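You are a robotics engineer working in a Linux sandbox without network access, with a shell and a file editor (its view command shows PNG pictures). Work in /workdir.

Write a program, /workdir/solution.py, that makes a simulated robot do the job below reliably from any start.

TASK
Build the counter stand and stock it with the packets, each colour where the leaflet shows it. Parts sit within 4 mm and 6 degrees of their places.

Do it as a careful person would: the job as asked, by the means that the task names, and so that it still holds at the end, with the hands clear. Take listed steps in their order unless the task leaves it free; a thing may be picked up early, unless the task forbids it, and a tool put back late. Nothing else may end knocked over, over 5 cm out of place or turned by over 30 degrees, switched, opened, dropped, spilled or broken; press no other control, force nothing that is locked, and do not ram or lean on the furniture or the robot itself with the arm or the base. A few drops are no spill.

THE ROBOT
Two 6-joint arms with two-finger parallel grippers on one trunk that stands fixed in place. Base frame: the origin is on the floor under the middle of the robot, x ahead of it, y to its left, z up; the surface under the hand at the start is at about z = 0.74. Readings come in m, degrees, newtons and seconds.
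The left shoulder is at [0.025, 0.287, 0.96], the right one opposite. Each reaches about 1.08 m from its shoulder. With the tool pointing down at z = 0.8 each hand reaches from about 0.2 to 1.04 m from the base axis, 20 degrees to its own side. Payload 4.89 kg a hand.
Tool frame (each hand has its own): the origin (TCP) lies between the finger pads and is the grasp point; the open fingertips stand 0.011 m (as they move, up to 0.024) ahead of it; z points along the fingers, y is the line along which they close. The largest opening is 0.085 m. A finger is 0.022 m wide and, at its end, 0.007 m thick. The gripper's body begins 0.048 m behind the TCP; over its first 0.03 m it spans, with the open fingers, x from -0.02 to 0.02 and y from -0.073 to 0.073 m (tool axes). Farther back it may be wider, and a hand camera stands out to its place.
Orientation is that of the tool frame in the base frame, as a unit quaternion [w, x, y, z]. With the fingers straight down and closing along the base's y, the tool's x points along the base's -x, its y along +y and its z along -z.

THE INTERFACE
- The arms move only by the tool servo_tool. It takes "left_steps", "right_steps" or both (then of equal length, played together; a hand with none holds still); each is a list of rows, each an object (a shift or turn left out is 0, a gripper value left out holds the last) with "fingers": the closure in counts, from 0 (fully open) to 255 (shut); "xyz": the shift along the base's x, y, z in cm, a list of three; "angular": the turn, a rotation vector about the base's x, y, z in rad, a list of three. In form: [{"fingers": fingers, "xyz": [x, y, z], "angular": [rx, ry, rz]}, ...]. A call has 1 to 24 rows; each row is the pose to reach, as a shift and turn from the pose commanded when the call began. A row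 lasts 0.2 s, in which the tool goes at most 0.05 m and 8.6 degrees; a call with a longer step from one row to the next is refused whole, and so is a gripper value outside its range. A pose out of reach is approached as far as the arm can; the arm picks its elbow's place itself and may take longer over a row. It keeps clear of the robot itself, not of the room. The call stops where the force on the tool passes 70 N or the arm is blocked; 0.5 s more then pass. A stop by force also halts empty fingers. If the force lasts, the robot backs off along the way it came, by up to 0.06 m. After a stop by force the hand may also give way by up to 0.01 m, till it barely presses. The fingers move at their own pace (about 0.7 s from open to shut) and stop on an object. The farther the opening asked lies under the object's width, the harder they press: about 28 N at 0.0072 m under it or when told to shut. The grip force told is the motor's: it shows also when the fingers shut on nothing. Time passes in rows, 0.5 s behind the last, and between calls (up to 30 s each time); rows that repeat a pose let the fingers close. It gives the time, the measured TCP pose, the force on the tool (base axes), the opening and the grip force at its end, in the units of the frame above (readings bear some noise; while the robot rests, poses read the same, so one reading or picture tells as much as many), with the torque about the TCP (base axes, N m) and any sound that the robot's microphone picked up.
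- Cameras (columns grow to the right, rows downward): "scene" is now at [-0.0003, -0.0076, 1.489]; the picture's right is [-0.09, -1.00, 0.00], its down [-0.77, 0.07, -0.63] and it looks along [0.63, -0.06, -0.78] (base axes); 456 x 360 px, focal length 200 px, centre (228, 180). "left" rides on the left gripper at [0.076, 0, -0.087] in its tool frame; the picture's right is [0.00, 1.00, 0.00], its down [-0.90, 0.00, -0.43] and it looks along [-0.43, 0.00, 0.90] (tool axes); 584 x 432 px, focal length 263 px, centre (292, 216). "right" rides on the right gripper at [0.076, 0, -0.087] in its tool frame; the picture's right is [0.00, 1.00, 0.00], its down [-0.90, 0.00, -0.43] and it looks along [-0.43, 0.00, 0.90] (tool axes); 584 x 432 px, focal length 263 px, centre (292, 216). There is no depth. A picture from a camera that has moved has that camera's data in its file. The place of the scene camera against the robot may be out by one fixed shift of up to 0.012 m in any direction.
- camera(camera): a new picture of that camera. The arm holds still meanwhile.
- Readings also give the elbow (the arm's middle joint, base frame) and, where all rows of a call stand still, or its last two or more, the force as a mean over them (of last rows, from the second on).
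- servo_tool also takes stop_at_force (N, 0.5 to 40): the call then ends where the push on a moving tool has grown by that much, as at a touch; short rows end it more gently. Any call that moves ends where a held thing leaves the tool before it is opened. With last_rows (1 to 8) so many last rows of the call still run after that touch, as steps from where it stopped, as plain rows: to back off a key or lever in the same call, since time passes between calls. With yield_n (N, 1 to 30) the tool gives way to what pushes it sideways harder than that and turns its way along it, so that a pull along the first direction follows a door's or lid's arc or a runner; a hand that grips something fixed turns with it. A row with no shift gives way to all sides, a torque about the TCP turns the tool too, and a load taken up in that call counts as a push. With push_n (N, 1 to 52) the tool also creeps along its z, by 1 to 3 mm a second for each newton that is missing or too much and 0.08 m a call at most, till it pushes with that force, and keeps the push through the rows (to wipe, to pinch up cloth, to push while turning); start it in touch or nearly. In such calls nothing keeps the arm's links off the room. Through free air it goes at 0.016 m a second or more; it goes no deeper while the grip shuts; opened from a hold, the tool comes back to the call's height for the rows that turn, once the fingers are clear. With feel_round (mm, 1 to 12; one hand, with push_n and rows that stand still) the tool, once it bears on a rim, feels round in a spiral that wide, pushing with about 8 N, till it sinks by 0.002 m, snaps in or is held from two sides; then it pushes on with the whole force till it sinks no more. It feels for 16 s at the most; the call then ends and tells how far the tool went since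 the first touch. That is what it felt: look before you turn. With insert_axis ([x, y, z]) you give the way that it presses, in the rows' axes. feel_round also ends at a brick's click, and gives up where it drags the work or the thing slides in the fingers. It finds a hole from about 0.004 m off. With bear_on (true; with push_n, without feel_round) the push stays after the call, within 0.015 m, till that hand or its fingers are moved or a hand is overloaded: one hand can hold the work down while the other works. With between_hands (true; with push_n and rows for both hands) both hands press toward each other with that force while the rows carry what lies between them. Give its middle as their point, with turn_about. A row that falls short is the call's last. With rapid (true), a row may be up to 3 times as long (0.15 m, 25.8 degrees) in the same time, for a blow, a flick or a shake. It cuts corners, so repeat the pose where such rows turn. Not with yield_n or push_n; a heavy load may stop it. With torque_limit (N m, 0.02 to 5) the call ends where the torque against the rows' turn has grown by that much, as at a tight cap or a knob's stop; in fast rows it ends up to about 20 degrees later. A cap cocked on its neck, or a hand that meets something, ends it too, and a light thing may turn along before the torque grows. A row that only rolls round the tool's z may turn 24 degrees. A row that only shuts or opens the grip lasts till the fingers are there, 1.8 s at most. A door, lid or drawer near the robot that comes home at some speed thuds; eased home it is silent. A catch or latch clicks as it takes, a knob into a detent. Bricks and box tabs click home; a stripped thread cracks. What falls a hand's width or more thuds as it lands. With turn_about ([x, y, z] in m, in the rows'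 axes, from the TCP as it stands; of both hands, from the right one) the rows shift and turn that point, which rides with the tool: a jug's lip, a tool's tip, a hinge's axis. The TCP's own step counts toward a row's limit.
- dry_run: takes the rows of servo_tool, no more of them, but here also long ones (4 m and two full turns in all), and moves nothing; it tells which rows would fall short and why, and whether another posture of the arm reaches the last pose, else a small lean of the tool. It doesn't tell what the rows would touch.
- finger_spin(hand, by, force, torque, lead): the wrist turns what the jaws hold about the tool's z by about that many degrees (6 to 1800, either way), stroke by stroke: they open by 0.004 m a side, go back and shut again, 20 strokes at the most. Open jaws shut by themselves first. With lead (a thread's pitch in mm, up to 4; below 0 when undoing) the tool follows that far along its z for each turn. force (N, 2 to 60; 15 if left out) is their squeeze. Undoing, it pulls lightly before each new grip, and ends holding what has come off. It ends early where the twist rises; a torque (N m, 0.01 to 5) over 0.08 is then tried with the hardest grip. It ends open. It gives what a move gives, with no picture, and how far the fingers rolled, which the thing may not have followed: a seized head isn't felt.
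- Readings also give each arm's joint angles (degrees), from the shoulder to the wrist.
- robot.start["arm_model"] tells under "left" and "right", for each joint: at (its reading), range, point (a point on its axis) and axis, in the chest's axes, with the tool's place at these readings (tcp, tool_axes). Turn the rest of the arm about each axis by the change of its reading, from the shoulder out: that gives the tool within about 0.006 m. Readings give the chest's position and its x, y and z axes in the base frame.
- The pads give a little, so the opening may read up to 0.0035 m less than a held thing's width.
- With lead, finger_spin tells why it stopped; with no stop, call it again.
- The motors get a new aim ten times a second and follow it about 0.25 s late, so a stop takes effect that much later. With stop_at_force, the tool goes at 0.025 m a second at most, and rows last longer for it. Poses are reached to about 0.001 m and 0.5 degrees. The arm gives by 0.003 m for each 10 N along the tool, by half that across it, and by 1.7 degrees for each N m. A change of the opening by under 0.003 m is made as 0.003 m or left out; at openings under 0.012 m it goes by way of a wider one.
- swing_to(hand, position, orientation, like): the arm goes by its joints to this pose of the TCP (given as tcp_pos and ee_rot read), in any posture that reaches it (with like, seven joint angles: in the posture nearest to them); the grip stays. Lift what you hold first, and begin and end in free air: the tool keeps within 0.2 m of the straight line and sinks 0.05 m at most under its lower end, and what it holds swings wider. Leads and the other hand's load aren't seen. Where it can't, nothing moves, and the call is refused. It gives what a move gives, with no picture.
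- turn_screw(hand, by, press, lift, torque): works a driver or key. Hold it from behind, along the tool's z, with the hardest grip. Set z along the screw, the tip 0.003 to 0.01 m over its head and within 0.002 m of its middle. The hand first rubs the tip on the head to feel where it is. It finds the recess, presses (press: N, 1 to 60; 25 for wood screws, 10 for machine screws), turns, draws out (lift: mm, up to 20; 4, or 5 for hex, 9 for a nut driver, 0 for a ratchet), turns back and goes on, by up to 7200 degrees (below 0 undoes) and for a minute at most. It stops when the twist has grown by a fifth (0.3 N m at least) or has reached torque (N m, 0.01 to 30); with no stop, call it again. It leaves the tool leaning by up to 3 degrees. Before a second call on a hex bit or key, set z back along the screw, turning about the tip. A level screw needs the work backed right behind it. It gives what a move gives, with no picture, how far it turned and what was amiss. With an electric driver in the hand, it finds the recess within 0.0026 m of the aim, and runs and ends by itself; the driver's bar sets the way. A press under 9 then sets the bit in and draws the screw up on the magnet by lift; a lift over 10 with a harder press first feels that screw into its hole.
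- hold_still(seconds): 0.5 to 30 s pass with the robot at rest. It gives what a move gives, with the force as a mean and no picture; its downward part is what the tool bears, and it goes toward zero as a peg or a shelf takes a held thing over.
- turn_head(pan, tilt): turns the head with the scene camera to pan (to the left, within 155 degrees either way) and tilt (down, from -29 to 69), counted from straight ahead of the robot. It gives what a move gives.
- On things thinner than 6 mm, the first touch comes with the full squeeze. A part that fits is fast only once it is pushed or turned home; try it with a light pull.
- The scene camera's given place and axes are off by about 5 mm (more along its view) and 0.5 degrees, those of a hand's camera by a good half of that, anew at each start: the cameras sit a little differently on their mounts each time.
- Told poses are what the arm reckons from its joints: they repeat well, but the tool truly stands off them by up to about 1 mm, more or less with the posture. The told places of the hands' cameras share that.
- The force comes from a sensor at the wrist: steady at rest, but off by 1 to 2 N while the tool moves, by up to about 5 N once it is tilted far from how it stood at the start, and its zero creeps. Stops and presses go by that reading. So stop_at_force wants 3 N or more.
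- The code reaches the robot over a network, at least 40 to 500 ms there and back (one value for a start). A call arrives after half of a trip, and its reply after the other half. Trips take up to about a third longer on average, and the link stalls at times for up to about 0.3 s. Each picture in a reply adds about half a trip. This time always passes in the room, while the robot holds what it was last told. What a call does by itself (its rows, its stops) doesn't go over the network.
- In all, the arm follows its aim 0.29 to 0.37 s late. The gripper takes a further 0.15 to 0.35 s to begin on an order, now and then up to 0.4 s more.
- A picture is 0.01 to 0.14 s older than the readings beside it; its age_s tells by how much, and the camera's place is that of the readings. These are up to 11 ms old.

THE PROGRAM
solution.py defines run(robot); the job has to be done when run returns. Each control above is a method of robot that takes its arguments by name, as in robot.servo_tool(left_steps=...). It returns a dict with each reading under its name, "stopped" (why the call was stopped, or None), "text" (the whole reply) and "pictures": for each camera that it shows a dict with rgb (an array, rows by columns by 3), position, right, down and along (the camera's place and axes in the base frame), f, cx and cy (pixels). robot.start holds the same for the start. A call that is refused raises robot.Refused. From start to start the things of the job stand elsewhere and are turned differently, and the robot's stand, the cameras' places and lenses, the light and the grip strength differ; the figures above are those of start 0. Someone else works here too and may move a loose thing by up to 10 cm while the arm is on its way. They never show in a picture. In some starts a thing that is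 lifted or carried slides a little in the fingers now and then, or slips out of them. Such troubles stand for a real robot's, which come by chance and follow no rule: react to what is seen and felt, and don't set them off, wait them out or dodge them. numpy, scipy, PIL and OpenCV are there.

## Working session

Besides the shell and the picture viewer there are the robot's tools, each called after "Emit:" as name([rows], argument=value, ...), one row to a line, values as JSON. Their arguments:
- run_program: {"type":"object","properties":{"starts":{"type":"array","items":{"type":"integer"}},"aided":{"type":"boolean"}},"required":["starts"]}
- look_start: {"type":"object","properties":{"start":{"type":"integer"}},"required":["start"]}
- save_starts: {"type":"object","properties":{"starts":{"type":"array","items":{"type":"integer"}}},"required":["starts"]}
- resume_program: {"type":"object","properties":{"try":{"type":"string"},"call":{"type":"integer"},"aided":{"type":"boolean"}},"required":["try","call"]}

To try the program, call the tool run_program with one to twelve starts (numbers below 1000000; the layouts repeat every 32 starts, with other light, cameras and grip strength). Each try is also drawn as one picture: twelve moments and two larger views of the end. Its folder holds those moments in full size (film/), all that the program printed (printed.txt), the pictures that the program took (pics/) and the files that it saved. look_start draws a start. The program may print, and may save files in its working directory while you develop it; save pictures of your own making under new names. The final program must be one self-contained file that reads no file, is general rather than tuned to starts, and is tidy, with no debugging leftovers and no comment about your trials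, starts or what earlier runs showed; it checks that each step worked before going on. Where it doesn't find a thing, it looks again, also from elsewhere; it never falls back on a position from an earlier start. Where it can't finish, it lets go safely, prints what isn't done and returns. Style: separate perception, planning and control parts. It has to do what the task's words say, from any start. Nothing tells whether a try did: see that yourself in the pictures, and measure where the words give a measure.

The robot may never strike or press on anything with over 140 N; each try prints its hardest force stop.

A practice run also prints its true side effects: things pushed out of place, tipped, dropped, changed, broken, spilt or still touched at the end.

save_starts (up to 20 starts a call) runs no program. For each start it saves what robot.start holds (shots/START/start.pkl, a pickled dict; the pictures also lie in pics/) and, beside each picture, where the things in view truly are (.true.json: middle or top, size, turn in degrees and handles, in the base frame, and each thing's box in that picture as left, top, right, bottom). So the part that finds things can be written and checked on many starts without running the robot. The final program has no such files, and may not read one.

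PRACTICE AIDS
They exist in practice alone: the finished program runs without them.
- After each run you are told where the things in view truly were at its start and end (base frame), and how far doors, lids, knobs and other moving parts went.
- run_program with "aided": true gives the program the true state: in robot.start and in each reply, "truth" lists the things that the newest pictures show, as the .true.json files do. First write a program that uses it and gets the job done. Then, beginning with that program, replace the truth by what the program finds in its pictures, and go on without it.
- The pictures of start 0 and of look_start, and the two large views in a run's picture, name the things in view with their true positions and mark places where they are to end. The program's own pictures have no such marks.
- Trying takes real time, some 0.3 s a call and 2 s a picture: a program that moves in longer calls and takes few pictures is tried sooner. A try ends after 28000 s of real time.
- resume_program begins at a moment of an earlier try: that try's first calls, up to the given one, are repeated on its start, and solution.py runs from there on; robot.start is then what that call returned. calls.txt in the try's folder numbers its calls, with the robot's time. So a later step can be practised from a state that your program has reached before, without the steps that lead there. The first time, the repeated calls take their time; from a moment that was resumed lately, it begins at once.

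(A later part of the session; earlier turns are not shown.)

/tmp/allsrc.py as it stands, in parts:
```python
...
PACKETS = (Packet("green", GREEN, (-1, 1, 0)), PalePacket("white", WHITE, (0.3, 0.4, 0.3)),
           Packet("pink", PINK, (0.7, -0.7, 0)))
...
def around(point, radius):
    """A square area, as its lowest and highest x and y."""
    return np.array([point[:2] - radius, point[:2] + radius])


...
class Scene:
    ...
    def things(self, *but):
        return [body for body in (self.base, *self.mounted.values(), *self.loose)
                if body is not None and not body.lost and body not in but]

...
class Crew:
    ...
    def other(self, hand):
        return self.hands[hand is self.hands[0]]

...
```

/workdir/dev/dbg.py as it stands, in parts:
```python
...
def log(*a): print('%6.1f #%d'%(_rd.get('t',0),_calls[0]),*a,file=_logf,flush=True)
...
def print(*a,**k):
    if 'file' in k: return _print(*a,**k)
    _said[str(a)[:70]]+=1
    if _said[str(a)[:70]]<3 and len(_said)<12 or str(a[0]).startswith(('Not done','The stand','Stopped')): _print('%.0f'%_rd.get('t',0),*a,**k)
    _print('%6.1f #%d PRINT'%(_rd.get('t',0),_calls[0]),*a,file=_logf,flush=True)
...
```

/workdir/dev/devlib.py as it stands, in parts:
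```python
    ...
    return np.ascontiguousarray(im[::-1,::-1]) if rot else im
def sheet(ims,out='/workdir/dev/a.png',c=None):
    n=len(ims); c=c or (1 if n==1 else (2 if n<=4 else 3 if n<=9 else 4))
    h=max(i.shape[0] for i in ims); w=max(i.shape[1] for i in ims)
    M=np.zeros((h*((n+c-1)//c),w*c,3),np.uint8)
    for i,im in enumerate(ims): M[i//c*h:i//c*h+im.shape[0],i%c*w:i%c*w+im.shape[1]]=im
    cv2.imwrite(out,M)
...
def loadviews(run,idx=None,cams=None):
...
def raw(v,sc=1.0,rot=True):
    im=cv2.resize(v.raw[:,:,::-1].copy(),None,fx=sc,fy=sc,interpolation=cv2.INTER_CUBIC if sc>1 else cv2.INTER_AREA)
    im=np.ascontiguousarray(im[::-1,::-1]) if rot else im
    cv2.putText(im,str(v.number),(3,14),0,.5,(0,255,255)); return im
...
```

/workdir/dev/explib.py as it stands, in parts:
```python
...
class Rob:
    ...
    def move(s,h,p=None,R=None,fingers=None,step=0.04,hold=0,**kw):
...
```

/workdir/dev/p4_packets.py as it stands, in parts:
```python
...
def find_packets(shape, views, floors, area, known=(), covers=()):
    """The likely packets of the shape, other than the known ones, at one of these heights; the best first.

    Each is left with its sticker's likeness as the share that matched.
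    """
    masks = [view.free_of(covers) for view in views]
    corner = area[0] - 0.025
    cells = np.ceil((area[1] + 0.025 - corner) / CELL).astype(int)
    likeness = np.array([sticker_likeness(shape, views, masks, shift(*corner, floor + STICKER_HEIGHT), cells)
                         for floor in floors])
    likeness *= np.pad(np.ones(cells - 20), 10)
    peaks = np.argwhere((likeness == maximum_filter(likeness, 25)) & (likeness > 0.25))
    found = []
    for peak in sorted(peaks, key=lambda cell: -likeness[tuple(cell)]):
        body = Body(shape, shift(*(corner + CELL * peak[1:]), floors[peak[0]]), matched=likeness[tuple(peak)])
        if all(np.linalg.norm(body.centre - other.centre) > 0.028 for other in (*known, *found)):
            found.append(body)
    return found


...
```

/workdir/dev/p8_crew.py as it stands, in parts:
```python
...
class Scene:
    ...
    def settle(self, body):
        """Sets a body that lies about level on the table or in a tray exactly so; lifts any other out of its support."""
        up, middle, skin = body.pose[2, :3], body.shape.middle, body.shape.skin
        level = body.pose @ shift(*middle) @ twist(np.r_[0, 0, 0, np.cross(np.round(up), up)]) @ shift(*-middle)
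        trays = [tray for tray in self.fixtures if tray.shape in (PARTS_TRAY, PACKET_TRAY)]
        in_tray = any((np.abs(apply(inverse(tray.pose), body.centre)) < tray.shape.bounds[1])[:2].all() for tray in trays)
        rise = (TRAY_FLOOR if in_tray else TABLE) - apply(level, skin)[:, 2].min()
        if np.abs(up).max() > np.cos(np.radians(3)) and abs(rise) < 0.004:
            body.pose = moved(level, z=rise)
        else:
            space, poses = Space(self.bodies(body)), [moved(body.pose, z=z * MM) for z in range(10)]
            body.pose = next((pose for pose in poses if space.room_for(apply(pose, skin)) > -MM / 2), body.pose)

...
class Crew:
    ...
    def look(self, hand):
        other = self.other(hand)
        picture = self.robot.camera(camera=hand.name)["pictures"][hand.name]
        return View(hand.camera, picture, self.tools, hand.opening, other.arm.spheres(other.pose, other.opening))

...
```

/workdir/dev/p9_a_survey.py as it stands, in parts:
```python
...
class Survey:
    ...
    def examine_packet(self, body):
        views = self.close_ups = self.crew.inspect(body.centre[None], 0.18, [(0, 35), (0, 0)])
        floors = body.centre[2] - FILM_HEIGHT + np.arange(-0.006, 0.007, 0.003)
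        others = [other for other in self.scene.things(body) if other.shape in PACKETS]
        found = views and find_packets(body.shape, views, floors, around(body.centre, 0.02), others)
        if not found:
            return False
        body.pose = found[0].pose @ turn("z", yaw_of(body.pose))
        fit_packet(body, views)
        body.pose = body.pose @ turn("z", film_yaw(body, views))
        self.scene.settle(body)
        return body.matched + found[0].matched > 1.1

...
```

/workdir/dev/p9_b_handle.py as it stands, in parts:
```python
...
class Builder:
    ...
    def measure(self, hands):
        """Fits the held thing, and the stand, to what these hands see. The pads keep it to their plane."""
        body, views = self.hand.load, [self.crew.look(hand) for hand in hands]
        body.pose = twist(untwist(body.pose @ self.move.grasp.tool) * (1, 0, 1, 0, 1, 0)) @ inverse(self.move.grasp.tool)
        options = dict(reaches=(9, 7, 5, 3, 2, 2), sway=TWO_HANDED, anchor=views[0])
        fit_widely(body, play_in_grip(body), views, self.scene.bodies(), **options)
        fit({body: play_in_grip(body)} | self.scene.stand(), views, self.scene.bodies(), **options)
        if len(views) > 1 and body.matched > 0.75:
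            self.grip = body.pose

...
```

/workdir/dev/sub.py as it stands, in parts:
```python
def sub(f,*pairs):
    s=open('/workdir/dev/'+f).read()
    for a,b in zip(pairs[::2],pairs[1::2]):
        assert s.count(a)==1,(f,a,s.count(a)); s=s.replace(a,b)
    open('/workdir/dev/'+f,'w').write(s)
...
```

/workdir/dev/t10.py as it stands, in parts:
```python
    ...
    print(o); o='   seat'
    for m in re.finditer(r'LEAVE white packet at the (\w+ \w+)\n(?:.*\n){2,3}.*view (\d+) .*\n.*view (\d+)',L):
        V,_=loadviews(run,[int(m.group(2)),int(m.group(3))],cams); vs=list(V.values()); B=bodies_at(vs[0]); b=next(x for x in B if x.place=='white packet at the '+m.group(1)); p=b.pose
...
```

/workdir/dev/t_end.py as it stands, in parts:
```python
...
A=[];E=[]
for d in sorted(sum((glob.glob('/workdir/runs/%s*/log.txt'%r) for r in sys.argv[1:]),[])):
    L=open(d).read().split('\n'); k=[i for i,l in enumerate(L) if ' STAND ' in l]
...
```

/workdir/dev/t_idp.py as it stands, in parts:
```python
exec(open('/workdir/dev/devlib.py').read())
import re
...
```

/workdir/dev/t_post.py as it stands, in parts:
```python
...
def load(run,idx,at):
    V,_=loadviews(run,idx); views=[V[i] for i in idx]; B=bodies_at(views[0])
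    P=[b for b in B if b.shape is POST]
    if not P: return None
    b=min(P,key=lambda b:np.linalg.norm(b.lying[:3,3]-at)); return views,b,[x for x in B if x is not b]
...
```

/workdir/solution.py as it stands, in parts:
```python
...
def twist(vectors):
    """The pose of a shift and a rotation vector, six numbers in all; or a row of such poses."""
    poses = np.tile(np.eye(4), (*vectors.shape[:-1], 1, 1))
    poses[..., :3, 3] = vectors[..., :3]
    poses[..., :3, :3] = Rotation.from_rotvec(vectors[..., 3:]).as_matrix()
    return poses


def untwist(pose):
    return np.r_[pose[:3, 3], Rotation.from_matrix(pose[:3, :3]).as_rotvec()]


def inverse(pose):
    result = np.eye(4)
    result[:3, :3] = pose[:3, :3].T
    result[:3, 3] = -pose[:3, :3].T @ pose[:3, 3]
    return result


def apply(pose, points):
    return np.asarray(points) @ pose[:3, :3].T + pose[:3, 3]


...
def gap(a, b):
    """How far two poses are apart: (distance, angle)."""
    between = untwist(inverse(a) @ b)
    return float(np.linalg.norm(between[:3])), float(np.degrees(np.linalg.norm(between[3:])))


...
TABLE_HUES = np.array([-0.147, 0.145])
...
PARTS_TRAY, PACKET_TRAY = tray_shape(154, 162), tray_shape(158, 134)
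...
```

```bash
cd /workdir/dev; cat > /tmp/ed.py <<'E'
exec(open('/workdir/dev/sub.py').read())
sub('p4_packets.py',
'''    found = []
    for peak in sorted(''','''    found, known = [], [other for other in known if other.shape in PACKETS]
    for peak in sorted(''')
sub('p9_a_survey.py',
'''        others = [other for other in self.scene.things(body) if other.shape in PACKETS]
        found = views and find_packets(body.shape, views, floors, around(body.centre, 0.02), others)
''','''        found = views and find_packets(body.shape, views, floors, around(body.centre, 0.02), self.scene.things(body))
''')
E
python3 /tmp/ed.py; cat p1_geometry.py p5_kin.py; awk 'length>120{print FILENAME": "FNR": "$0}' p[0-9]_*.py; python3 -m pyflakes --version 2>&1 | head -1
```

```text
"""Builds the counter stand and stocks it with the packets as the leaflet shows."""
from collections import Counter
from contextlib import suppress
from dataclasses import dataclass
from functools import cache
from itertools import chain, islice, product

import cv2
import numpy as np
from scipy.ndimage import label, map_coordinates, maximum_filter
from scipy.spatial.distance import cdist
from scipy.spatial.transform import Rotation

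# =====================================================================================
# Geometry. Poses are 4 x 4 matrices, lengths are in m and angles in degrees.
# =====================================================================================

MM = 0.001
UP = np.array([0.0, 0.0, 1.0])
TABLE = 0.74


def shift(x=0.0, y=0.0, z=0.0):
    pose = np.eye(4)
    pose[:3, 3] = x, y, z
    return pose


def turn(axis, degrees):
    pose = np.eye(4)
    pose[:3, :3] = Rotation.from_euler(axis, degrees, degrees=True).as_matrix()
    return pose


def twist(vectors):
    """The pose of a shift and a rotation vector, six numbers in all; or a row of such poses."""
    poses = np.tile(np.eye(4), (*vectors.shape[:-1], 1, 1))
    poses[..., :3, 3] = vectors[..., :3]
    poses[..., :3, :3] = Rotation.from_rotvec(vectors[..., 3:]).as_matrix()
    return poses


def untwist(pose):
    return np.r_[pose[:3, 3], Rotation.from_matrix(pose[:3, :3]).as_rotvec()]


def inverse(pose):
    result = np.eye(4)
    result[:3, :3] = pose[:3, :3].T
    result[:3, 3] = -pose[:3, :3].T @ pose[:3, 3]
    return result


def apply(pose, points):
    return np.asarray(points) @ pose[:3, :3].T + pose[:3, 3]


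def upright(x, y, z, yaw=0.0):
    return shift(x, y, z) @ turn("z", yaw)


def moved(pose, x=0.0, y=0.0, z=0.0):
    """The pose shifted along the base's axes."""
    return shift(x, y, z) @ pose


def yaw_of(pose):
    return float(np.degrees(np.arctan2(pose[1, 0] - pose[0, 1], pose[0, 0] + pose[1, 1])))


def lean_of(pose):
    return float(np.degrees(np.arccos(np.clip(pose[2, 2], -1, 1))))


def wrap(degrees, period=360.0):
    return (degrees + period / 2) % period - period / 2


def gap(a, b):
    """How far two poses are apart: (distance, angle)."""
    between = untwist(inverse(a) @ b)
    return float(np.linalg.norm(between[:3])), float(np.degrees(np.linalg.norm(between[3:])))


def unit(vectors):
    return vectors / np.maximum(np.linalg.norm(vectors, axis=-1, keepdims=True), 1e-12)


def dot(first, second):
    return (first * second).sum(-1)


DOWN = turn("y", 180)


# =====================================================================================
# Planning, first part: what the arms reach.
# =====================================================================================

@dataclass
class Posture:
    """How much farther the arm could stretch, the wrist's angles, its joints from the elbow out, and their axis."""
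    slack: np.ndarray
    roll: np.ndarray
    bend: np.ndarray
    joints: tuple
    across: np.ndarray


class Arm:
    """The elbow-up posture of one arm, in closed form, for a tool pose or a whole array of them."""

    def __init__(self, model, chest):
        points, axes = np.array(model["point"]), np.array(model["axis"])
        across = axes[1]
        self.shoulder = np.array(chest) + points[0]
        self.offset = (points[6] - points[0]) @ across
        self.upper, self.fore = (np.linalg.norm(np.cross(points[j] - points[i], across))
                                 for i, j in ((1, 3), (3, 4)))
        self.wrist = abs((points[6] - points[5]) @ axes[5])
        self.hand = abs((np.array(model["tcp"]) - points[5]) @ axes[6])

    def posture(self, tools):
        closing, along = tools[..., :3, 1], tools[..., :3, 2]
        centre = tools[..., :3, 3] - self.hand * along
        x, y = np.moveaxis((centre - self.shoulder)[..., :2], -1, 0)
        heading = np.arctan2(y, x) - np.arcsin(self.offset / np.maximum(np.hypot(x, y), abs(self.offset)))
        across = np.stack([-np.sin(heading), np.cos(heading), 0 * heading], -1)
        knuckle = centre - self.wrist * unit(np.cross(along, across))
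        forearm_end = knuckle - self.offset * across
        span = forearm_end - self.shoulder
        length = np.linalg.norm(span, axis=-1, keepdims=True)
        part = np.clip((length ** 2 + self.upper ** 2 - self.fore ** 2) / (2 * length), 0, self.upper)
        elbow = (self.shoulder + part * unit(span)
                 + np.sqrt(self.upper ** 2 - part ** 2) * unit(np.cross(span, across)))
        roll = np.degrees(np.arctan2(dot(np.cross(across, closing), along), dot(across, closing)))
        return Posture(self.upper + self.fore - length[..., 0], roll, np.degrees(np.arcsin(dot(along, across))),
                       (elbow, forearm_end, knuckle, centre), across)

    def strain(self, tools, slack=0.012):
        """How awkward the poses are; infinite where they are out of reach."""
        posture = self.posture(tools)
        roll, out = np.abs(posture.roll), np.linalg.norm((posture.joints[3] - self.shoulder)[..., :2], axis=-1)
        crossing = -np.sign(self.shoulder[1]) * tools[..., 1, 3]
        reached = (posture.slack > slack) & (posture.slack < 0.645) & (out > 0.26)
        excess = np.maximum([0.07 - posture.slack, posture.slack - 0.58, crossing - 0.25, (roll - 100) / 1500], 0)
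        return np.where(reached & (roll < 168) & (np.abs(posture.bend) < 62), 600 * excess.sum(0), np.inf)

    def reaches(self, tools, slack=0.012):
        return bool(np.isfinite(self.strain(np.asarray(tools), slack)).all())

    def line(self, start, end, shares):
        """Poses along a straight way, turning the way round that the wrist allows."""
        spin = Rotation.from_matrix(end[:3, :3] @ start[:3, :3].T).as_rotvec()

        def along(steps):
            poses = twist(np.outer(steps, np.r_[0, 0, 0, spin])) @ start
            poses[:, :3, 3] = start[:3, 3] + np.outer(steps, end[:3, 3] - start[:3, 3])
            return poses

        if np.linalg.norm(spin) > 0.2 and np.abs(np.diff(self.posture(along(np.linspace(0, 1, 9))).roll)).max() > 180:
            spin = spin - 2 * np.pi * unit(spin)
        return along(shares(np.linalg.norm(end[:3, 3] - start[:3, 3]), np.degrees(np.linalg.norm(spin))))

    def spheres(self, tool, opening):
        """Rows of x, y, z and radius that fill the gripper and the arm, down to half the upper arm."""
        posture = self.posture(tool)
        (elbow, end, knuckle, centre), inward = posture.joints, self.offset * posture.across
        links = [(*(elbow + share * (end - elbow)), 0.052) for share in (0.2, 0.4, 0.6, 0.8)]
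        links += [(*point, 0.06) for point in (end, (end + knuckle) / 2, knuckle, (knuckle + centre) / 2, centre)]
        links += [(*(elbow + share * inward), 0.07) for share in (0, 0.65, 1.3)]
        links += [(*(elbow + inward + share * (self.shoulder - elbow)), 0.06) for share in (0.2, 0.4)]
        gripper = gripper_spheres(opening)
        return np.concatenate([np.c_[apply(tool, gripper[:, :3]), gripper[:, 3]], links])
p3_fit.py: 61:             greenness = (both[..., 1] - both[..., 0]) * (np.abs(both - TABLE_HUES).max(-1) < 0.14) * (image[..., 1] > 60)
p6_plan.py: 64:             eased = [room + 0.3 * (np.linalg.norm((tool - end)[:2, 3]) + 0.002 * gap(tool, end)[1]) for end, room in ends]
p8_crew.py: 79:         """Sets a body that lies about level on the table or in a tray exactly so; lifts any other out of its support."""
p8_crew.py: 83:         in_tray = any((np.abs(apply(inverse(tray.pose), body.centre)) < tray.shape.bounds[1])[:2].all() for tray in trays)
p9_b_handle.py: 329:         body.pose = twist(untwist(body.pose @ self.move.grasp.tool) * (1, 0, 1, 0, 1, 0)) @ inverse(self.move.grasp.tool)
python3.13: No module named pyflakes
```

```bash
cd /workdir/dev; cat > /tmp/ed.py <<'E'
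exec(open('/workdir/dev/sub.py').read())
sub('p3_fit.py',
'''            greenness = (both[..., 1] - both[..., 0]) * (np.abs(both - TABLE_HUES).max(-1) < 0.14) * (image[..., 1] > 60)
''','''            plausible = (np.abs(both - TABLE_HUES).max(-1) < 0.14) & (image[..., 1] > 60)
            greenness = (both[..., 1] - both[..., 0]) * plausible
''')
sub('p6_plan.py',
'''            eased = [room + 0.3 * (np.linalg.norm((tool - end)[:2, 3]) + 0.002 * gap(tool, end)[1]) for end, room in ends]
''','''            eased = [room + 0.3 * (np.linalg.norm((tool - end)[:2, 3]) + 0.002 * gap(tool, end)[1])
                     for end, room in ends]
''')
sub('p8_crew.py',
'''        """Sets a body that lies about level on the table or in a tray exactly so; lifts any other out of its support."""
''','''        """Sets a body that lies about level on the table or in a tray exactly so; lifts any other clear of things."""
''',
'''        trays = [tray for tray in self.fixtures if tray.shape in (PARTS_TRAY, PACKET_TRAY)]
        in_tray = any((np.abs(apply(inverse(tray.pose), body.centre)) < tray.shape.bounds[1])[:2].all() for tray in trays)
''','''        in_tray = any((np.abs(apply(inverse(tray.pose), body.centre)) < tray.shape.bounds[1])[:2].all()
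                      for tray in self.fixtures if tray.shape in (PARTS_TRAY, PACKET_TRAY))
''')
sub('p9_b_handle.py',
'''        body, views = self.hand.load, [self.crew.look(hand) for hand in hands]
        body.pose = twist(untwist(body.pose @ self.move.grasp.tool) * (1, 0, 1, 0, 1, 0)) @ inverse(self.move.grasp.tool)
''','''        body, planned, views = self.hand.load, self.move.grasp.tool, [self.crew.look(hand) for hand in hands]
        body.pose = twist(untwist(body.pose @ planned) * (1, 0, 1, 0, 1, 0)) @ inverse(planned)
''')
E
python3 /tmp/ed.py; ./mk.sh; awk 'length>120' ../solution.py; python3 - <<'E'
import ast,re
src=open('/workdir/solution.py').read(); t=ast.parse(src)
names=[n.name for n in ast.walk(t) if isinstance(n,(ast.FunctionDef,ast.ClassDef))]+[x.id for n in t.body if isinstance(n,ast.Assign) for tg in n.targets for x in ast.walk(tg) if isinstance(x,ast.Name)]+[a.name for n in t.body if isinstance(n,ast.ImportFrom) for a in n.names]
print('used once:',[n for n in names if len(re.findall(r'\b%s\b'%n,src))<2])
for f in ast.walk(t):
    if isinstance(f,ast.FunctionDef):
        st={x.id for x in ast.walk(f) if isinstance(x,ast.Name) and isinstance(x.ctx,ast.Store)}|{a.arg for a in f.args.args}
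        ld={x.id for x in ast.walk(f) if isinstance(x,ast.Name) and isinstance(x.ctx,ast.Load)}
        if st-ld-{'_','self'}: print(f.name,st-ld-{'_','self'})
print(len(src.split('\n')))
E
grep -n "truth\|pickle\|open(" ../solution.py; mkdir -p bak26; cp p*.py dbg.py bak26/; cp ../solution.py bak26/solution_clean.py
```

```text
used once: ['run', '__call__']
edges {'tangents'}
edge_strength {'points'}
in_the_way {'place'}
slides {'place'}
halting_height {'goal'}
line_up {'depth'}
set_in {'depth'}
2451
```

Emit:
run_program(starts=[5000,5003,5006,5009,5012,5015,5018,5021,5024,5027])

```text
start 5000: the program ran to its end; ended at 902 s after 511 calls; force stops 0; side effects: none; picture: runs/034_start5000/film.png
truly, at the start (base frame, m): stand base middle [0.805, 0.048, 0.761], turned -90.0 degrees; stepped side middle [0.76, 0.487, 0.791], turned -90.0 degrees; pocket shelf middle [0.82, 0.363, 0.751], turned 0.0 degrees; stepped side middle [0.76, 0.447, 0.791], turned -90.0 degrees; pocket shelf middle [0.842, 0.256, 0.751], turned 2.0 degrees; header sign middle [0.955, -0.265, 0.774], turned -90.0 degrees; shop packet middle [0.509, -0.215, 0.749], turned -142.0 degrees; shop packet middle [0.879, -0.18, 0.753], turned -90.0 degrees; shop packet middle [0.712, -0.284, 0.753], turned -97.0 degrees; shop packet middle [0.797, -0.35, 0.753], turned -95.0 degrees; shop packet middle [0.674, -0.429, 0.75], turned -178.0 degrees; shop packet middle [0.797, -0.265, 0.753], turned -85.0 degrees; shop packet middle [0.879, -0.35, 0.753], turned -95.0 degrees; shop packet middle [0.797, -0.18, 0.753], turned -90.0 degrees; shop packet middle [0.879, -0.265, 0.753], turned -85.0 degrees; shop packet tray middle [0.825, -0.265, 0.747], turned -90.0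 degrees
truly, at the end (base frame, m): stand base middle [0.805, 0.048, 0.761], turned -90.0 degrees; stepped side middle [0.827, 0.165, 0.79], turned -90.0 degrees; pocket shelf middle [0.867, 0.048, 0.831], turned -90.0 degrees; sign post middle [0.924, 0.133, 0.82], turned -90.0 degrees; stepped side middle [0.828, -0.069, 0.79], turned -90.0 degrees; pocket shelf middle [0.789, 0.047, 0.796], turned 90.0 degrees; sign post middle [0.925, -0.036, 0.82], turned -90.0 degrees; header sign middle [0.925, 0.048, 0.899], turned -89.0 degrees; shop packet middle [0.711, -0.021, 0.763], turned 180.0 degrees; shop packet middle [0.865, -0.019, 0.837], turned -89.0 degrees; shop packet middle [0.789, 0.048, 0.802], turned -89.0 degrees; shop packet middle [0.789, 0.119, 0.802], turned -90.0 degrees; shop packet middle [0.71, 0.117, 0.763], turned -88.0 degrees; shop packet middle [0.866, 0.05, 0.837], turned -88.0 degrees; shop packet middle [0.71, 0.05, 0.763], turned -90.0 degrees; shop packet middle [0.788, -0.02, 0.802], turned -91.0 degrees
The stand is built and stocked.

start 5003: the program ran to its end; ended at 1127 s after 512 calls; force stops 0; side effects: none; picture: runs/034_start5003/film.png
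truly, at the start (base frame, m): stand base middle [0.655, -0.215, 0.761], turned -90.0 degrees; stepped side middle [0.621, 0.226, 0.791], turned -91.0 degrees; pocket shelf middle [0.66, 0.116, 0.751], turned 173.0 degrees; sign post middle [0.77, 0.222, 0.81], turned -91.0 degrees; stepped side middle [0.62, 0.186, 0.791], turned -91.0 degrees; pocket shelf middle [0.675, -0.002, 0.751], turned -1.0 degrees; sign post middle [0.769, 0.182, 0.81], turned -91.0 degrees; header sign middle [0.805, -0.515, 0.774], turned -90.0 degrees; shop packet middle [0.55, -0.418, 0.753], turned 96.0 degrees; shop packet middle [0.729, -0.429, 0.753], turned -90.0 degrees; shop packet middle [0.555, -0.604, 0.753], turned -137.0 degrees; shop packet middle [0.647, -0.599, 0.753], turned -95.0 degrees; shop packet middle [0.423, -0.497, 0.749], turned -169.0 degrees; shop packet middle [0.647, -0.514, 0.753], turned -85.0 degrees; shop packet middle [0.729, -0.599, 0.753], turned -95.0 degrees; shop packet middle [0.647, -0.429, 0.753], turned -90.0 degrees
truly, at the end (base frame, m): stand base middle [0.655, -0.215, 0.761], turned -90.0 degrees; stepped side middle [0.678, -0.098, 0.79], turned -90.0 degrees; pocket shelf middle [0.717, -0.215, 0.831], turned 90.0 degrees; sign post middle [0.775, -0.129, 0.82], turned -91.0 degrees; stepped side middle [0.679, -0.332, 0.79], turned -90.0 degrees; pocket shelf middle [0.639, -0.215, 0.796], turned -90.0 degrees; sign post middle [0.775, -0.3, 0.82], turned -92.0 degrees; header sign middle [0.774, -0.214, 0.899], turned -90.0 degrees; shop packet middle [0.562, -0.145, 0.763], turned 180.0 degrees; shop packet middle [0.716, -0.284, 0.837], turned -89.0 degrees; shop packet middle [0.639, -0.214, 0.802], turned -178.0 degrees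; shop packet middle [0.717, -0.213, 0.837], turned -90.0 degrees; shop packet middle [0.562, -0.285, 0.763], turned 179.0 degrees; shop packet middle [0.639, -0.285, 0.802], turned -90.0 degrees; shop packet middle [0.717, -0.144, 0.837], turned -90.0 degrees; shop packet middle [0.641, -0.144, 0.802], turned -91.0 degrees
The stand is built and stocked.

start 5006: the program ran to its end; ended at 1011 s after 484 calls; force stops 0; side effects: none; picture: runs/034_start5006/film.png
truly, at the start (base frame, m): stand base middle [0.655, -0.115, 0.761], turned -90.0 degrees; stepped side middle [0.61, 0.337, 0.791], turned -90.0 degrees; pocket shelf middle [0.67, 0.213, 0.751], turned 0.0 degrees; sign post middle [0.76, 0.337, 0.81], turned -90.0 degrees; stepped side middle [0.61, 0.297, 0.791], turned -90.0 degrees; pocket shelf middle [0.67, 0.11, 0.751], turned 0.0 degrees; sign post middle [0.76, 0.297, 0.81], turned -90.0 degrees; header sign middle [0.805, -0.415, 0.774], turned -90.0 degrees; shop packet middle [0.462, -0.422, 0.749], turned 116.0 degrees; shop packet middle [0.729, -0.329, 0.753], turned -90.0 degrees; shop packet middle [0.565, -0.414, 0.753], turned -85.0 degrees; shop packet middle [0.647, -0.499, 0.753], turned -95.0 degrees; shop packet middle [0.565, -0.329, 0.753], turned -90.0 degrees; shop packet middle [0.647, -0.414, 0.753], turned -85.0 degrees; shop packet middle [0.729, -0.499, 0.753], turned -95.0 degrees; shop packet middle [0.647, -0.329, 0.753], turned -90.0 degrees
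truly, at the end (base frame, m): stand base middle [0.655, -0.115, 0.761], turned -90.0 degrees; stepped side middle [0.679, 0.002, 0.79], turned -90.0 degrees; pocket shelf middle [0.718, -0.115, 0.831], turned -90.0 degrees; sign post middle [0.775, -0.03, 0.82], turned -88.0 degrees; stepped side middle [0.679, -0.232, 0.79], turned -90.0 degrees; pocket shelf middle [0.64, -0.115, 0.796], turned -90.0 degrees; sign post middle [0.775, -0.2, 0.82], turned -150.0 degrees; header sign middle [0.774, -0.115, 0.899], turned -90.0 degrees; shop packet middle [0.64, -0.116, 0.802], turned 90.0 degrees; shop packet middle [0.716, -0.184, 0.837], turned -90.0 degrees; shop packet middle [0.56, -0.184, 0.763], turned -90.0 degrees; shop packet middle [0.638, -0.184, 0.802], turned -88.0 degrees; shop packet middle [0.561, -0.044, 0.763], turned -89.0 degrees; shop packet middle [0.716, -0.114, 0.837], turned -90.0 degrees; shop packet middle [0.717, -0.043, 0.837], turned -91.0 degrees; shop packet middle [0.637, -0.044, 0.802], turned -90.0 degrees
The stand is built and stocked.

start 5009: the program ran to its end; ended at 2098 s after 1004 calls; force stops 0; side effects: none; picture: runs/034_start5009/film.png
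truly, at the start (base frame, m): stand base middle [0.714, -0.015, 0.761], turned -90.0 degrees; stepped side middle [0.66, 0.437, 0.791], turned -90.0 degrees; pocket shelf middle [0.72, 0.313, 0.751], turned 0.0 degrees; sign post middle [0.81, 0.437, 0.81], turned -90.0 degrees; stepped side middle [0.66, 0.397, 0.791], turned -90.0 degrees; pocket shelf middle [0.72, 0.21, 0.751], turned 0.0 degrees; header sign middle [0.855, -0.315, 0.774], turned -90.0 degrees; shop packet middle [0.608, -0.483, 0.75], turned 103.0 degrees; shop packet middle [0.779, -0.23, 0.753], turned -90.0 degrees; shop packet middle [0.454, -0.371, 0.749], turned 69.0 degrees; shop packet middle [0.707, -0.413, 0.753], turned 179.0 degrees; shop packet middle [0.615, -0.23, 0.753], turned -90.0 degrees; shop packet middle [0.697, -0.315, 0.753], turned -85.0 degrees; shop packet middle [0.794, -0.415, 0.753], turned -20.0 degrees; shop packet middle [0.697, -0.23, 0.753], turned -90.0 degrees; shop packet middle [0.779, -0.315, 0.753], turned -85.0 degrees
truly, at the end (base frame, m): stand base middle [0.713, -0.015, 0.761], turned -91.0 degrees; stepped side middle [0.738, 0.102, 0.79], turned -91.0 degrees; pocket shelf middle [0.776, -0.016, 0.831], turned -91.0 degrees; sign post middle [0.834, 0.068, 0.82], turned 15.0 degrees; stepped side middle [0.735, -0.133, 0.79], turned -91.0 degrees; pocket shelf middle [0.697, -0.015, 0.796], turned 89.0 degrees; sign post middle [0.832, -0.102, 0.82], turned -120.0 degrees; header sign middle [0.833, -0.017, 0.899], turned -91.0 degrees; shop packet middle [0.621, 0.056, 0.763], turned -180.0 degrees; shop packet middle [0.773, -0.084, 0.837], turned -90.0 degrees; shop packet middle [0.618, -0.084, 0.763], turned 89.0 degrees; shop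 packet middle [0.699, 0.055, 0.802], turned 89.0 degrees; shop packet middle [0.697, -0.012, 0.802], turned -90.0 degrees; shop packet middle [0.775, -0.015, 0.837], turned -91.0 degrees; shop packet middle [0.776, 0.054, 0.837], turned -89.0 degrees; shop packet middle [0.696, -0.083, 0.802], turned -91.0 degrees
left post: the post slipped out of the left hand
header: the header slipped out of the right hand
header: no grip brings the header to its place
header: no grip brings the header to its place
header: no grip brings the header to its place
header: no grip brings the header to its place
header: no grip brings the header to its place
header: no grip brings the header to its place
The stand is built and stocked.

start 5012: the program ran to its end; ended at 886 s after 479 calls; force stops 0; side effects: none; picture: runs/034_start5012/film.png
truly, at the start (base frame, m): stand base middle [0.655, -0.115, 0.761], turned -90.0 degrees; stepped side middle [0.61, 0.337, 0.791], turned -90.0 degrees; pocket shelf middle [0.646, 0.216, 0.751], turned 163.0 degrees; sign post middle [0.76, 0.337, 0.81], turned -90.0 degrees; stepped side middle [0.61, 0.297, 0.791], turned -90.0 degrees; pocket shelf middle [0.67, 0.11, 0.751], turned 0.0 degrees; sign post middle [0.76, 0.297, 0.81], turned -90.0 degrees; header sign middle [0.805, -0.415, 0.774], turned -90.0 degrees; shop packet middle [0.456, -0.577, 0.749], turned -42.0 degrees; shop packet middle [0.729, -0.329, 0.753], turned -90.0 degrees; shop packet middle [0.547, -0.443, 0.753], turned 8.0 degrees; shop packet middle [0.647, -0.499, 0.753], turned -95.0 degrees; shop packet middle [0.547, -0.364, 0.753], turned -82.0 degrees; shop packet middle [0.647, -0.414, 0.753], turned -85.0 degrees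; shop packet middle [0.729, -0.499, 0.753], turned -95.0 degrees; shop packet middle [0.647, -0.329, 0.753], turned -90.0 degrees
truly, at the end (base frame, m): stand base middle [0.655, -0.115, 0.761], turned -90.0 degrees; stepped side middle [0.678, 0.002, 0.79], turned -90.0 degrees; pocket shelf middle [0.717, -0.115, 0.831], turned 90.0 degrees; sign post middle [0.775, -0.029, 0.82], turned -90.0 degrees; stepped side middle [0.679, -0.232, 0.79], turned -90.0 degrees; pocket shelf middle [0.639, -0.115, 0.796], turned -90.0 degrees; sign post middle [0.775, -0.2, 0.82], turned -150.0 degrees; header sign middle [0.775, -0.114, 0.899], turned -90.0 degrees; shop packet middle [0.561, -0.185, 0.763], turned 0.0 degrees; shop packet middle [0.716, -0.183, 0.837], turned -91.0 degrees; shop packet middle [0.638, -0.114, 0.802], turned 1.0 degrees; shop packet middle [0.638, -0.043, 0.802], turned -90.0 degrees; shop packet middle [0.562, -0.044, 0.763], turned -91.0 degrees; shop packet middle [0.716, -0.113, 0.837], turned -90.0 degrees; shop packet middle [0.716, -0.043, 0.837], turned -90.0 degrees; shop packet middle [0.637, -0.183, 0.802], turned -90.0 degrees
The stand is built and stocked.

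start 5015: the program ran to its end; ended at 993 s after 508 calls; force stops 0; side effects: none; picture: runs/034_start5015/film.png
truly, at the start (base frame, m): stand base middle [0.61, -0.229, 0.761], turned -91.0 degrees; stepped side middle [0.557, 0.233, 0.791], turned -86.0 degrees; pocket shelf middle [0.625, 0.113, 0.751], turned 4.0 degrees; sign post middle [0.707, 0.243, 0.81], turned -86.0 degrees; stepped side middle [0.56, 0.193, 0.791], turned -86.0 degrees; pocket shelf middle [0.632, 0.01, 0.751], turned 4.0 degrees; sign post middle [0.71, 0.203, 0.81], turned -86.0 degrees; header sign middle [0.755, -0.515, 0.774], turned -90.0 degrees; shop packet middle [0.407, -0.664, 0.749], turned -82.0 degrees; shop packet middle [0.679, -0.429, 0.753], turned -90.0 degrees; shop packet middle [0.378, -0.432, 0.749], turned -13.0 degrees; shop packet middle [0.597, -0.599, 0.753], turned -95.0 degrees; shop packet middle [0.515, -0.429, 0.753], turned -90.0 degrees; shop packet middle [0.597, -0.514, 0.753], turned -85.0 degrees; shop packet middle [0.679, -0.599, 0.753], turned -95.0 degrees; shop packet middle [0.597, -0.429, 0.753], turned -90.0 degrees
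truly, at the end (base frame, m): stand base middle [0.61, -0.229, 0.761], turned -91.0 degrees; stepped side middle [0.635, -0.113, 0.79], turned -91.0 degrees; pocket shelf middle [0.673, -0.23, 0.831], turned 89.0 degrees; sign post middle [0.731, -0.145, 0.82], turned -86.0 degrees; stepped side middle [0.633, -0.346, 0.79], turned -91.0 degrees; pocket shelf middle [0.595, -0.229, 0.796], turned 89.0 degrees; sign post middle [0.73, -0.316, 0.82], turned -86.0 degrees; header sign middle [0.73, -0.23, 0.899], turned -91.0 degrees; shop packet middle [0.514, -0.296, 0.763], turned -91.0 degrees; shop packet middle [0.671, -0.299, 0.837], turned 177.0 degrees; shop packet middle [0.594, -0.229, 0.802], turned 1.0 degrees; shop packet middle [0.672, -0.229, 0.837], turned -92.0 degrees; shop packet middle [0.517, -0.157, 0.763], turned -90.0 degrees; shop packet middle [0.594, -0.297, 0.802], turned -93.0 degrees; shop packet middle [0.673, -0.16, 0.837], turned -90.0 degrees; shop packet middle [0.595, -0.157, 0.802], turned -89.0 degrees
The stand is built and stocked.

start 5018: the program ran to its end; ended at 970 s after 531 calls; force stops 0; side effects: none; picture: runs/034_start5018/film.png
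truly, at the start (base frame, m): stand base middle [0.705, -0.015, 0.761], turned -90.0 degrees; stepped side middle [0.711, 0.441, 0.791], turned -96.0 degrees; pocket shelf middle [0.758, 0.311, 0.751], turned -6.0 degrees; sign post middle [0.86, 0.425, 0.81], turned -96.0 degrees; stepped side middle [0.707, 0.401, 0.791], turned -96.0 degrees; pocket shelf middle [0.747, 0.209, 0.751], turned -6.0 degrees; sign post middle [0.856, 0.386, 0.81], turned -96.0 degrees; header sign middle [0.84, -0.314, 0.774], turned -89.0 degrees; shop packet middle [0.601, -0.402, 0.753], turned -94.0 degrees; shop packet middle [0.762, -0.23, 0.753], turned -89.0 degrees; shop packet middle [0.6, -0.317, 0.753], turned -84.0 degrees; shop packet middle [0.679, -0.421, 0.753], turned 178.0 degrees; shop packet middle [0.513, -0.255, 0.75], turned -70.0 degrees; shop packet middle [0.682, -0.316, 0.753], turned -84.0 degrees; shop packet middle [0.765, -0.4, 0.753], turned -94.0 degrees; shop packet middle [0.68, -0.231, 0.753], turned -89.0 degrees
truly, at the end (base frame, m): stand base middle [0.705, -0.015, 0.761], turned -90.0 degrees; stepped side middle [0.729, 0.101, 0.79], turned -90.0 degrees; pocket shelf middle [0.768, -0.015, 0.831], turned -90.0 degrees; sign post middle [0.825, 0.069, 0.82], turned -97.0 degrees; stepped side middle [0.729, -0.133, 0.79], turned -90.0 degrees; pocket shelf middle [0.69, -0.016, 0.796], turned -90.0 degrees; sign post middle [0.825, -0.1, 0.82], turned -97.0 degrees; header sign middle [0.824, -0.015, 0.899], turned -90.0 degrees; shop packet middle [0.612, -0.086, 0.763], turned -92.0 degrees; shop packet middle [0.766, -0.083, 0.837], turned -89.0 degrees; shop packet middle [0.689, -0.013, 0.802], turned -90.0 degrees; shop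 packet middle [0.689, 0.056, 0.802], turned 91.0 degrees; shop packet middle [0.611, 0.055, 0.763], turned -91.0 degrees; shop packet middle [0.767, -0.013, 0.837], turned -89.0 degrees; shop packet middle [0.767, 0.058, 0.837], turned -89.0 degrees; shop packet middle [0.688, -0.083, 0.802], turned -90.0 degrees
The stand is built and stocked.

start 5021: the program ran to its end; ended at 880 s after 500 calls; force stops 0; side effects: none; picture: runs/034_start5021/film.png
truly, at the start (base frame, m): stand base middle [0.655, -0.115, 0.761], turned -90.0 degrees; stepped side middle [0.669, 0.343, 0.791], turned -93.0 degrees; pocket shelf middle [0.722, 0.217, 0.751], turned -3.0 degrees; sign post middle [0.819, 0.336, 0.81], turned -93.0 degrees; stepped side middle [0.667, 0.303, 0.791], turned -93.0 degrees; pocket shelf middle [0.717, 0.114, 0.751], turned -3.0 degrees; sign post middle [0.817, 0.296, 0.81], turned -93.0 degrees; header sign middle [0.805, -0.415, 0.774], turned -90.0 degrees; shop packet middle [0.45, -0.536, 0.749], turned -37.0 degrees; shop packet middle [0.729, -0.33, 0.753], turned -90.0 degrees; shop packet middle [0.565, -0.415, 0.753], turned -85.0 degrees; shop packet middle [0.647, -0.5, 0.753], turned -95.0 degrees; shop packet middle [0.406, -0.375, 0.749], turned -161.0 degrees; shop packet middle [0.647, -0.415, 0.753], turned -85.0 degrees; shop packet middle [0.729, -0.5, 0.753], turned -95.0 degrees; shop packet middle [0.647, -0.33, 0.753], turned -90.0 degrees
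truly, at the end (base frame, m): stand base middle [0.655, -0.115, 0.761], turned -90.0 degrees; stepped side middle [0.678, 0.002, 0.79], turned -90.0 degrees; pocket shelf middle [0.717, -0.114, 0.831], turned -90.0 degrees; sign post middle [0.775, -0.03, 0.82], turned -93.0 degrees; stepped side middle [0.678, -0.232, 0.79], turned -90.0 degrees; pocket shelf middle [0.639, -0.114, 0.796], turned -90.0 degrees; sign post middle [0.775, -0.2, 0.82], turned -157.0 degrees; header sign middle [0.774, -0.115, 0.899], turned -90.0 degrees; shop packet middle [0.561, -0.185, 0.763], turned -2.0 degrees; shop packet middle [0.715, -0.184, 0.837], turned -90.0 degrees; shop packet middle [0.56, -0.044, 0.763], turned -90.0 degrees; shop packet middle [0.638, -0.184, 0.802], turned -90.0 degrees; shop packet middle [0.639, -0.116, 0.802], turned -180.0 degrees; shop packet middle [0.717, -0.113, 0.837], turned -92.0 degrees; shop packet middle [0.716, -0.046, 0.837], turned -90.0 degrees; shop packet middle [0.64, -0.044, 0.802], turned -90.0 degrees
The stand is built and stocked.

start 5024: the program ran to its end; ended at 989 s after 484 calls; force stops 0; side effects: none; picture: runs/034_start5024/film.png
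truly, at the start (base frame, m): stand base middle [0.655, -0.115, 0.761], turned -90.0 degrees; stepped side middle [0.629, 0.338, 0.791], turned -93.0 degrees; pocket shelf middle [0.682, 0.211, 0.751], turned -3.0 degrees; sign post middle [0.779, 0.329, 0.81], turned -93.0 degrees; stepped side middle [0.627, 0.298, 0.791], turned -93.0 degrees; pocket shelf middle [0.676, 0.108, 0.751], turned -3.0 degrees; sign post middle [0.777, 0.289, 0.81], turned -93.0 degrees; header sign middle [0.805, -0.415, 0.774], turned -90.0 degrees; shop packet middle [0.566, -0.396, 0.753], turned -75.0 degrees; shop packet middle [0.729, -0.33, 0.753], turned -90.0 degrees; shop packet middle [0.386, -0.392, 0.749], turned -100.0 degrees; shop packet middle [0.647, -0.5, 0.753], turned -95.0 degrees; shop packet middle [0.479, -0.327, 0.749], turned -1.0 degrees; shop packet middle [0.647, -0.415, 0.753], turned -85.0 degrees; shop packet middle [0.729, -0.5, 0.753], turned -95.0 degrees; shop packet middle [0.647, -0.33, 0.753], turned -90.0 degrees
truly, at the end (base frame, m): stand base middle [0.655, -0.115, 0.761], turned -90.0 degrees; stepped side middle [0.678, 0.002, 0.79], turned -90.0 degrees; pocket shelf middle [0.717, -0.115, 0.831], turned -90.0 degrees; sign post middle [0.775, -0.03, 0.82], turned -93.0 degrees; stepped side middle [0.678, -0.232, 0.79], turned -90.0 degrees; pocket shelf middle [0.64, -0.115, 0.796], turned -90.0 degrees; sign post middle [0.775, -0.2, 0.82], turned -156.0 degrees; header sign middle [0.775, -0.115, 0.899], turned -90.0 degrees; shop packet middle [0.637, -0.114, 0.802], turned -91.0 degrees; shop packet middle [0.715, -0.184, 0.837], turned -89.0 degrees; shop packet middle [0.56, -0.185, 0.763], turned -90.0 degrees; shop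 packet middle [0.638, -0.043, 0.802], turned -90.0 degrees; shop packet middle [0.561, -0.045, 0.763], turned -2.0 degrees; shop packet middle [0.717, -0.113, 0.837], turned -91.0 degrees; shop packet middle [0.716, -0.043, 0.837], turned -92.0 degrees; shop packet middle [0.639, -0.184, 0.802], turned -90.0 degrees
The stand is built and stocked.

start 5027: the program ran to its end; ended at 804 s after 481 calls; force stops 0; side effects: none; picture: runs/034_start5027/film.png
truly, at the start (base frame, m): stand base middle [0.755, -0.015, 0.761], turned -90.0 degrees; stepped side middle [0.722, 0.429, 0.791], turned -92.0 degrees; pocket shelf middle [0.778, 0.304, 0.751], turned -2.0 degrees; sign post middle [0.872, 0.425, 0.81], turned -92.0 degrees; stepped side middle [0.721, 0.389, 0.791], turned -92.0 degrees; pocket shelf middle [0.775, 0.201, 0.751], turned -2.0 degrees; sign post middle [0.871, 0.385, 0.81], turned -92.0 degrees; header sign middle [0.905, -0.315, 0.774], turned -90.0 degrees; shop packet middle [0.665, -0.4, 0.753], turned -95.0 degrees; shop packet middle [0.829, -0.23, 0.753], turned -90.0 degrees; shop packet middle [0.583, -0.238, 0.751], turned 134.0 degrees; shop packet middle [0.747, -0.4, 0.753], turned -95.0 degrees; shop packet middle [0.541, -0.384, 0.749], turned 122.0 degrees; shop packet middle [0.747, -0.315, 0.753], turned -85.0 degrees; shop packet middle [0.829, -0.4, 0.753], turned -95.0 degrees; shop packet middle [0.747, -0.23, 0.753], turned -90.0 degrees
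truly, at the end (base frame, m): stand base middle [0.755, -0.015, 0.761], turned -90.0 degrees; stepped side middle [0.778, 0.102, 0.79], turned -90.0 degrees; pocket shelf middle [0.818, -0.015, 0.831], turned -90.0 degrees; sign post middle [0.875, 0.07, 0.82], turned -92.0 degrees; stepped side middle [0.778, -0.132, 0.79], turned -90.0 degrees; pocket shelf middle [0.739, -0.014, 0.796], turned -90.0 degrees; sign post middle [0.875, -0.1, 0.82], turned -151.0 degrees; header sign middle [0.874, -0.015, 0.899], turned -90.0 degrees; shop packet middle [0.738, -0.015, 0.802], turned -90.0 degrees; shop packet middle [0.816, -0.083, 0.837], turned -90.0 degrees; shop packet middle [0.662, 0.054, 0.763], turned -178.0 degrees; shop packet middle [0.74, 0.057, 0.802], turned -89.0 degrees; shop packet middle [0.662, -0.085, 0.763], turned 90.0 degrees; shop packet middle [0.817, -0.013, 0.837], turned -90.0 degrees; shop packet middle [0.818, 0.055, 0.837], turned -88.0 degrees; shop packet middle [0.739, -0.084, 0.802], turned -88.0 degrees
The stand is built and stocked.
```

```bash
cd /workdir/dev; ls ../runs/034_start5000/pics | tail -3; cat > t_fin.py <<'E'
import glob,cv2,sys,numpy as np
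ims=[]
for d in sorted(glob.glob('/workdir/runs/%s*'%sys.argv[1])):
    f=sorted(glob.glob(d+'/pics/*.png'),key=lambda s:int(s.split('/')[-1].split('_')[0]))[-1]
    im=cv2.imread(f)[::-1,::-1][40:400,92:492].copy(); im=cv2.resize(im,None,fx=.8,fy=.8,interpolation=cv2.INTER_AREA)
    cv2.putText(im,d.split('start')[-1],(3,14),0,.5,(0,255,255)); ims.append(im)
c=5 if len(ims)<=10 else 6
h,w=ims[0].shape[:2]; M=np.zeros((h*((len(ims)+c-1)//c),w*c,3),np.uint8)
for i,im in enumerate(ims): M[i//c*h:i//c*h+h,i%c*w:i%c*w+w]=im
cv2.imwrite('/workdir/dev/a.png',M)
E
python3 t_fin.py 034; python3 - <<'E'
import json
j=json.load(open('/workdir/shots/0/pics/000_scene.true.json')); print(list(j)); print({k:(v if k!='things' else None) for k,v in j.items()}); print([t for t in j['things'] if 'packet' in t['name']][:1])
exec(open('/workdir/dev/devlib.py').read())
import re
L=open('/workdir/runs/033_start414/log.txt').read()
i=L.index('READ_LEAFLET'); v=[int(x) for x in re.findall(r'view (\d+)',L[i:])[:12]]
V,_=loadviews('033:414',v)
a=raw(V[v[0]],2.0); b=raw(V[v[3]],2.0); sheet([a,b],out='/workdir/dev/b.png',c=2)
E
```

```text
557_right.png
559_right.json
559_right.png
['time_s', 'things']
{'time_s': 0.0, 'things': None}
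[{'name': 'shop packet', 'centre': [0.566, -0.396, 0.753], 'size': [0.058, 0.06, 0.017], 'yaw': -75.0, 'tilt': 0, 'foot_top_z': [0.744, 0.761], 'box': [293, 175, 304, 184]}]
```

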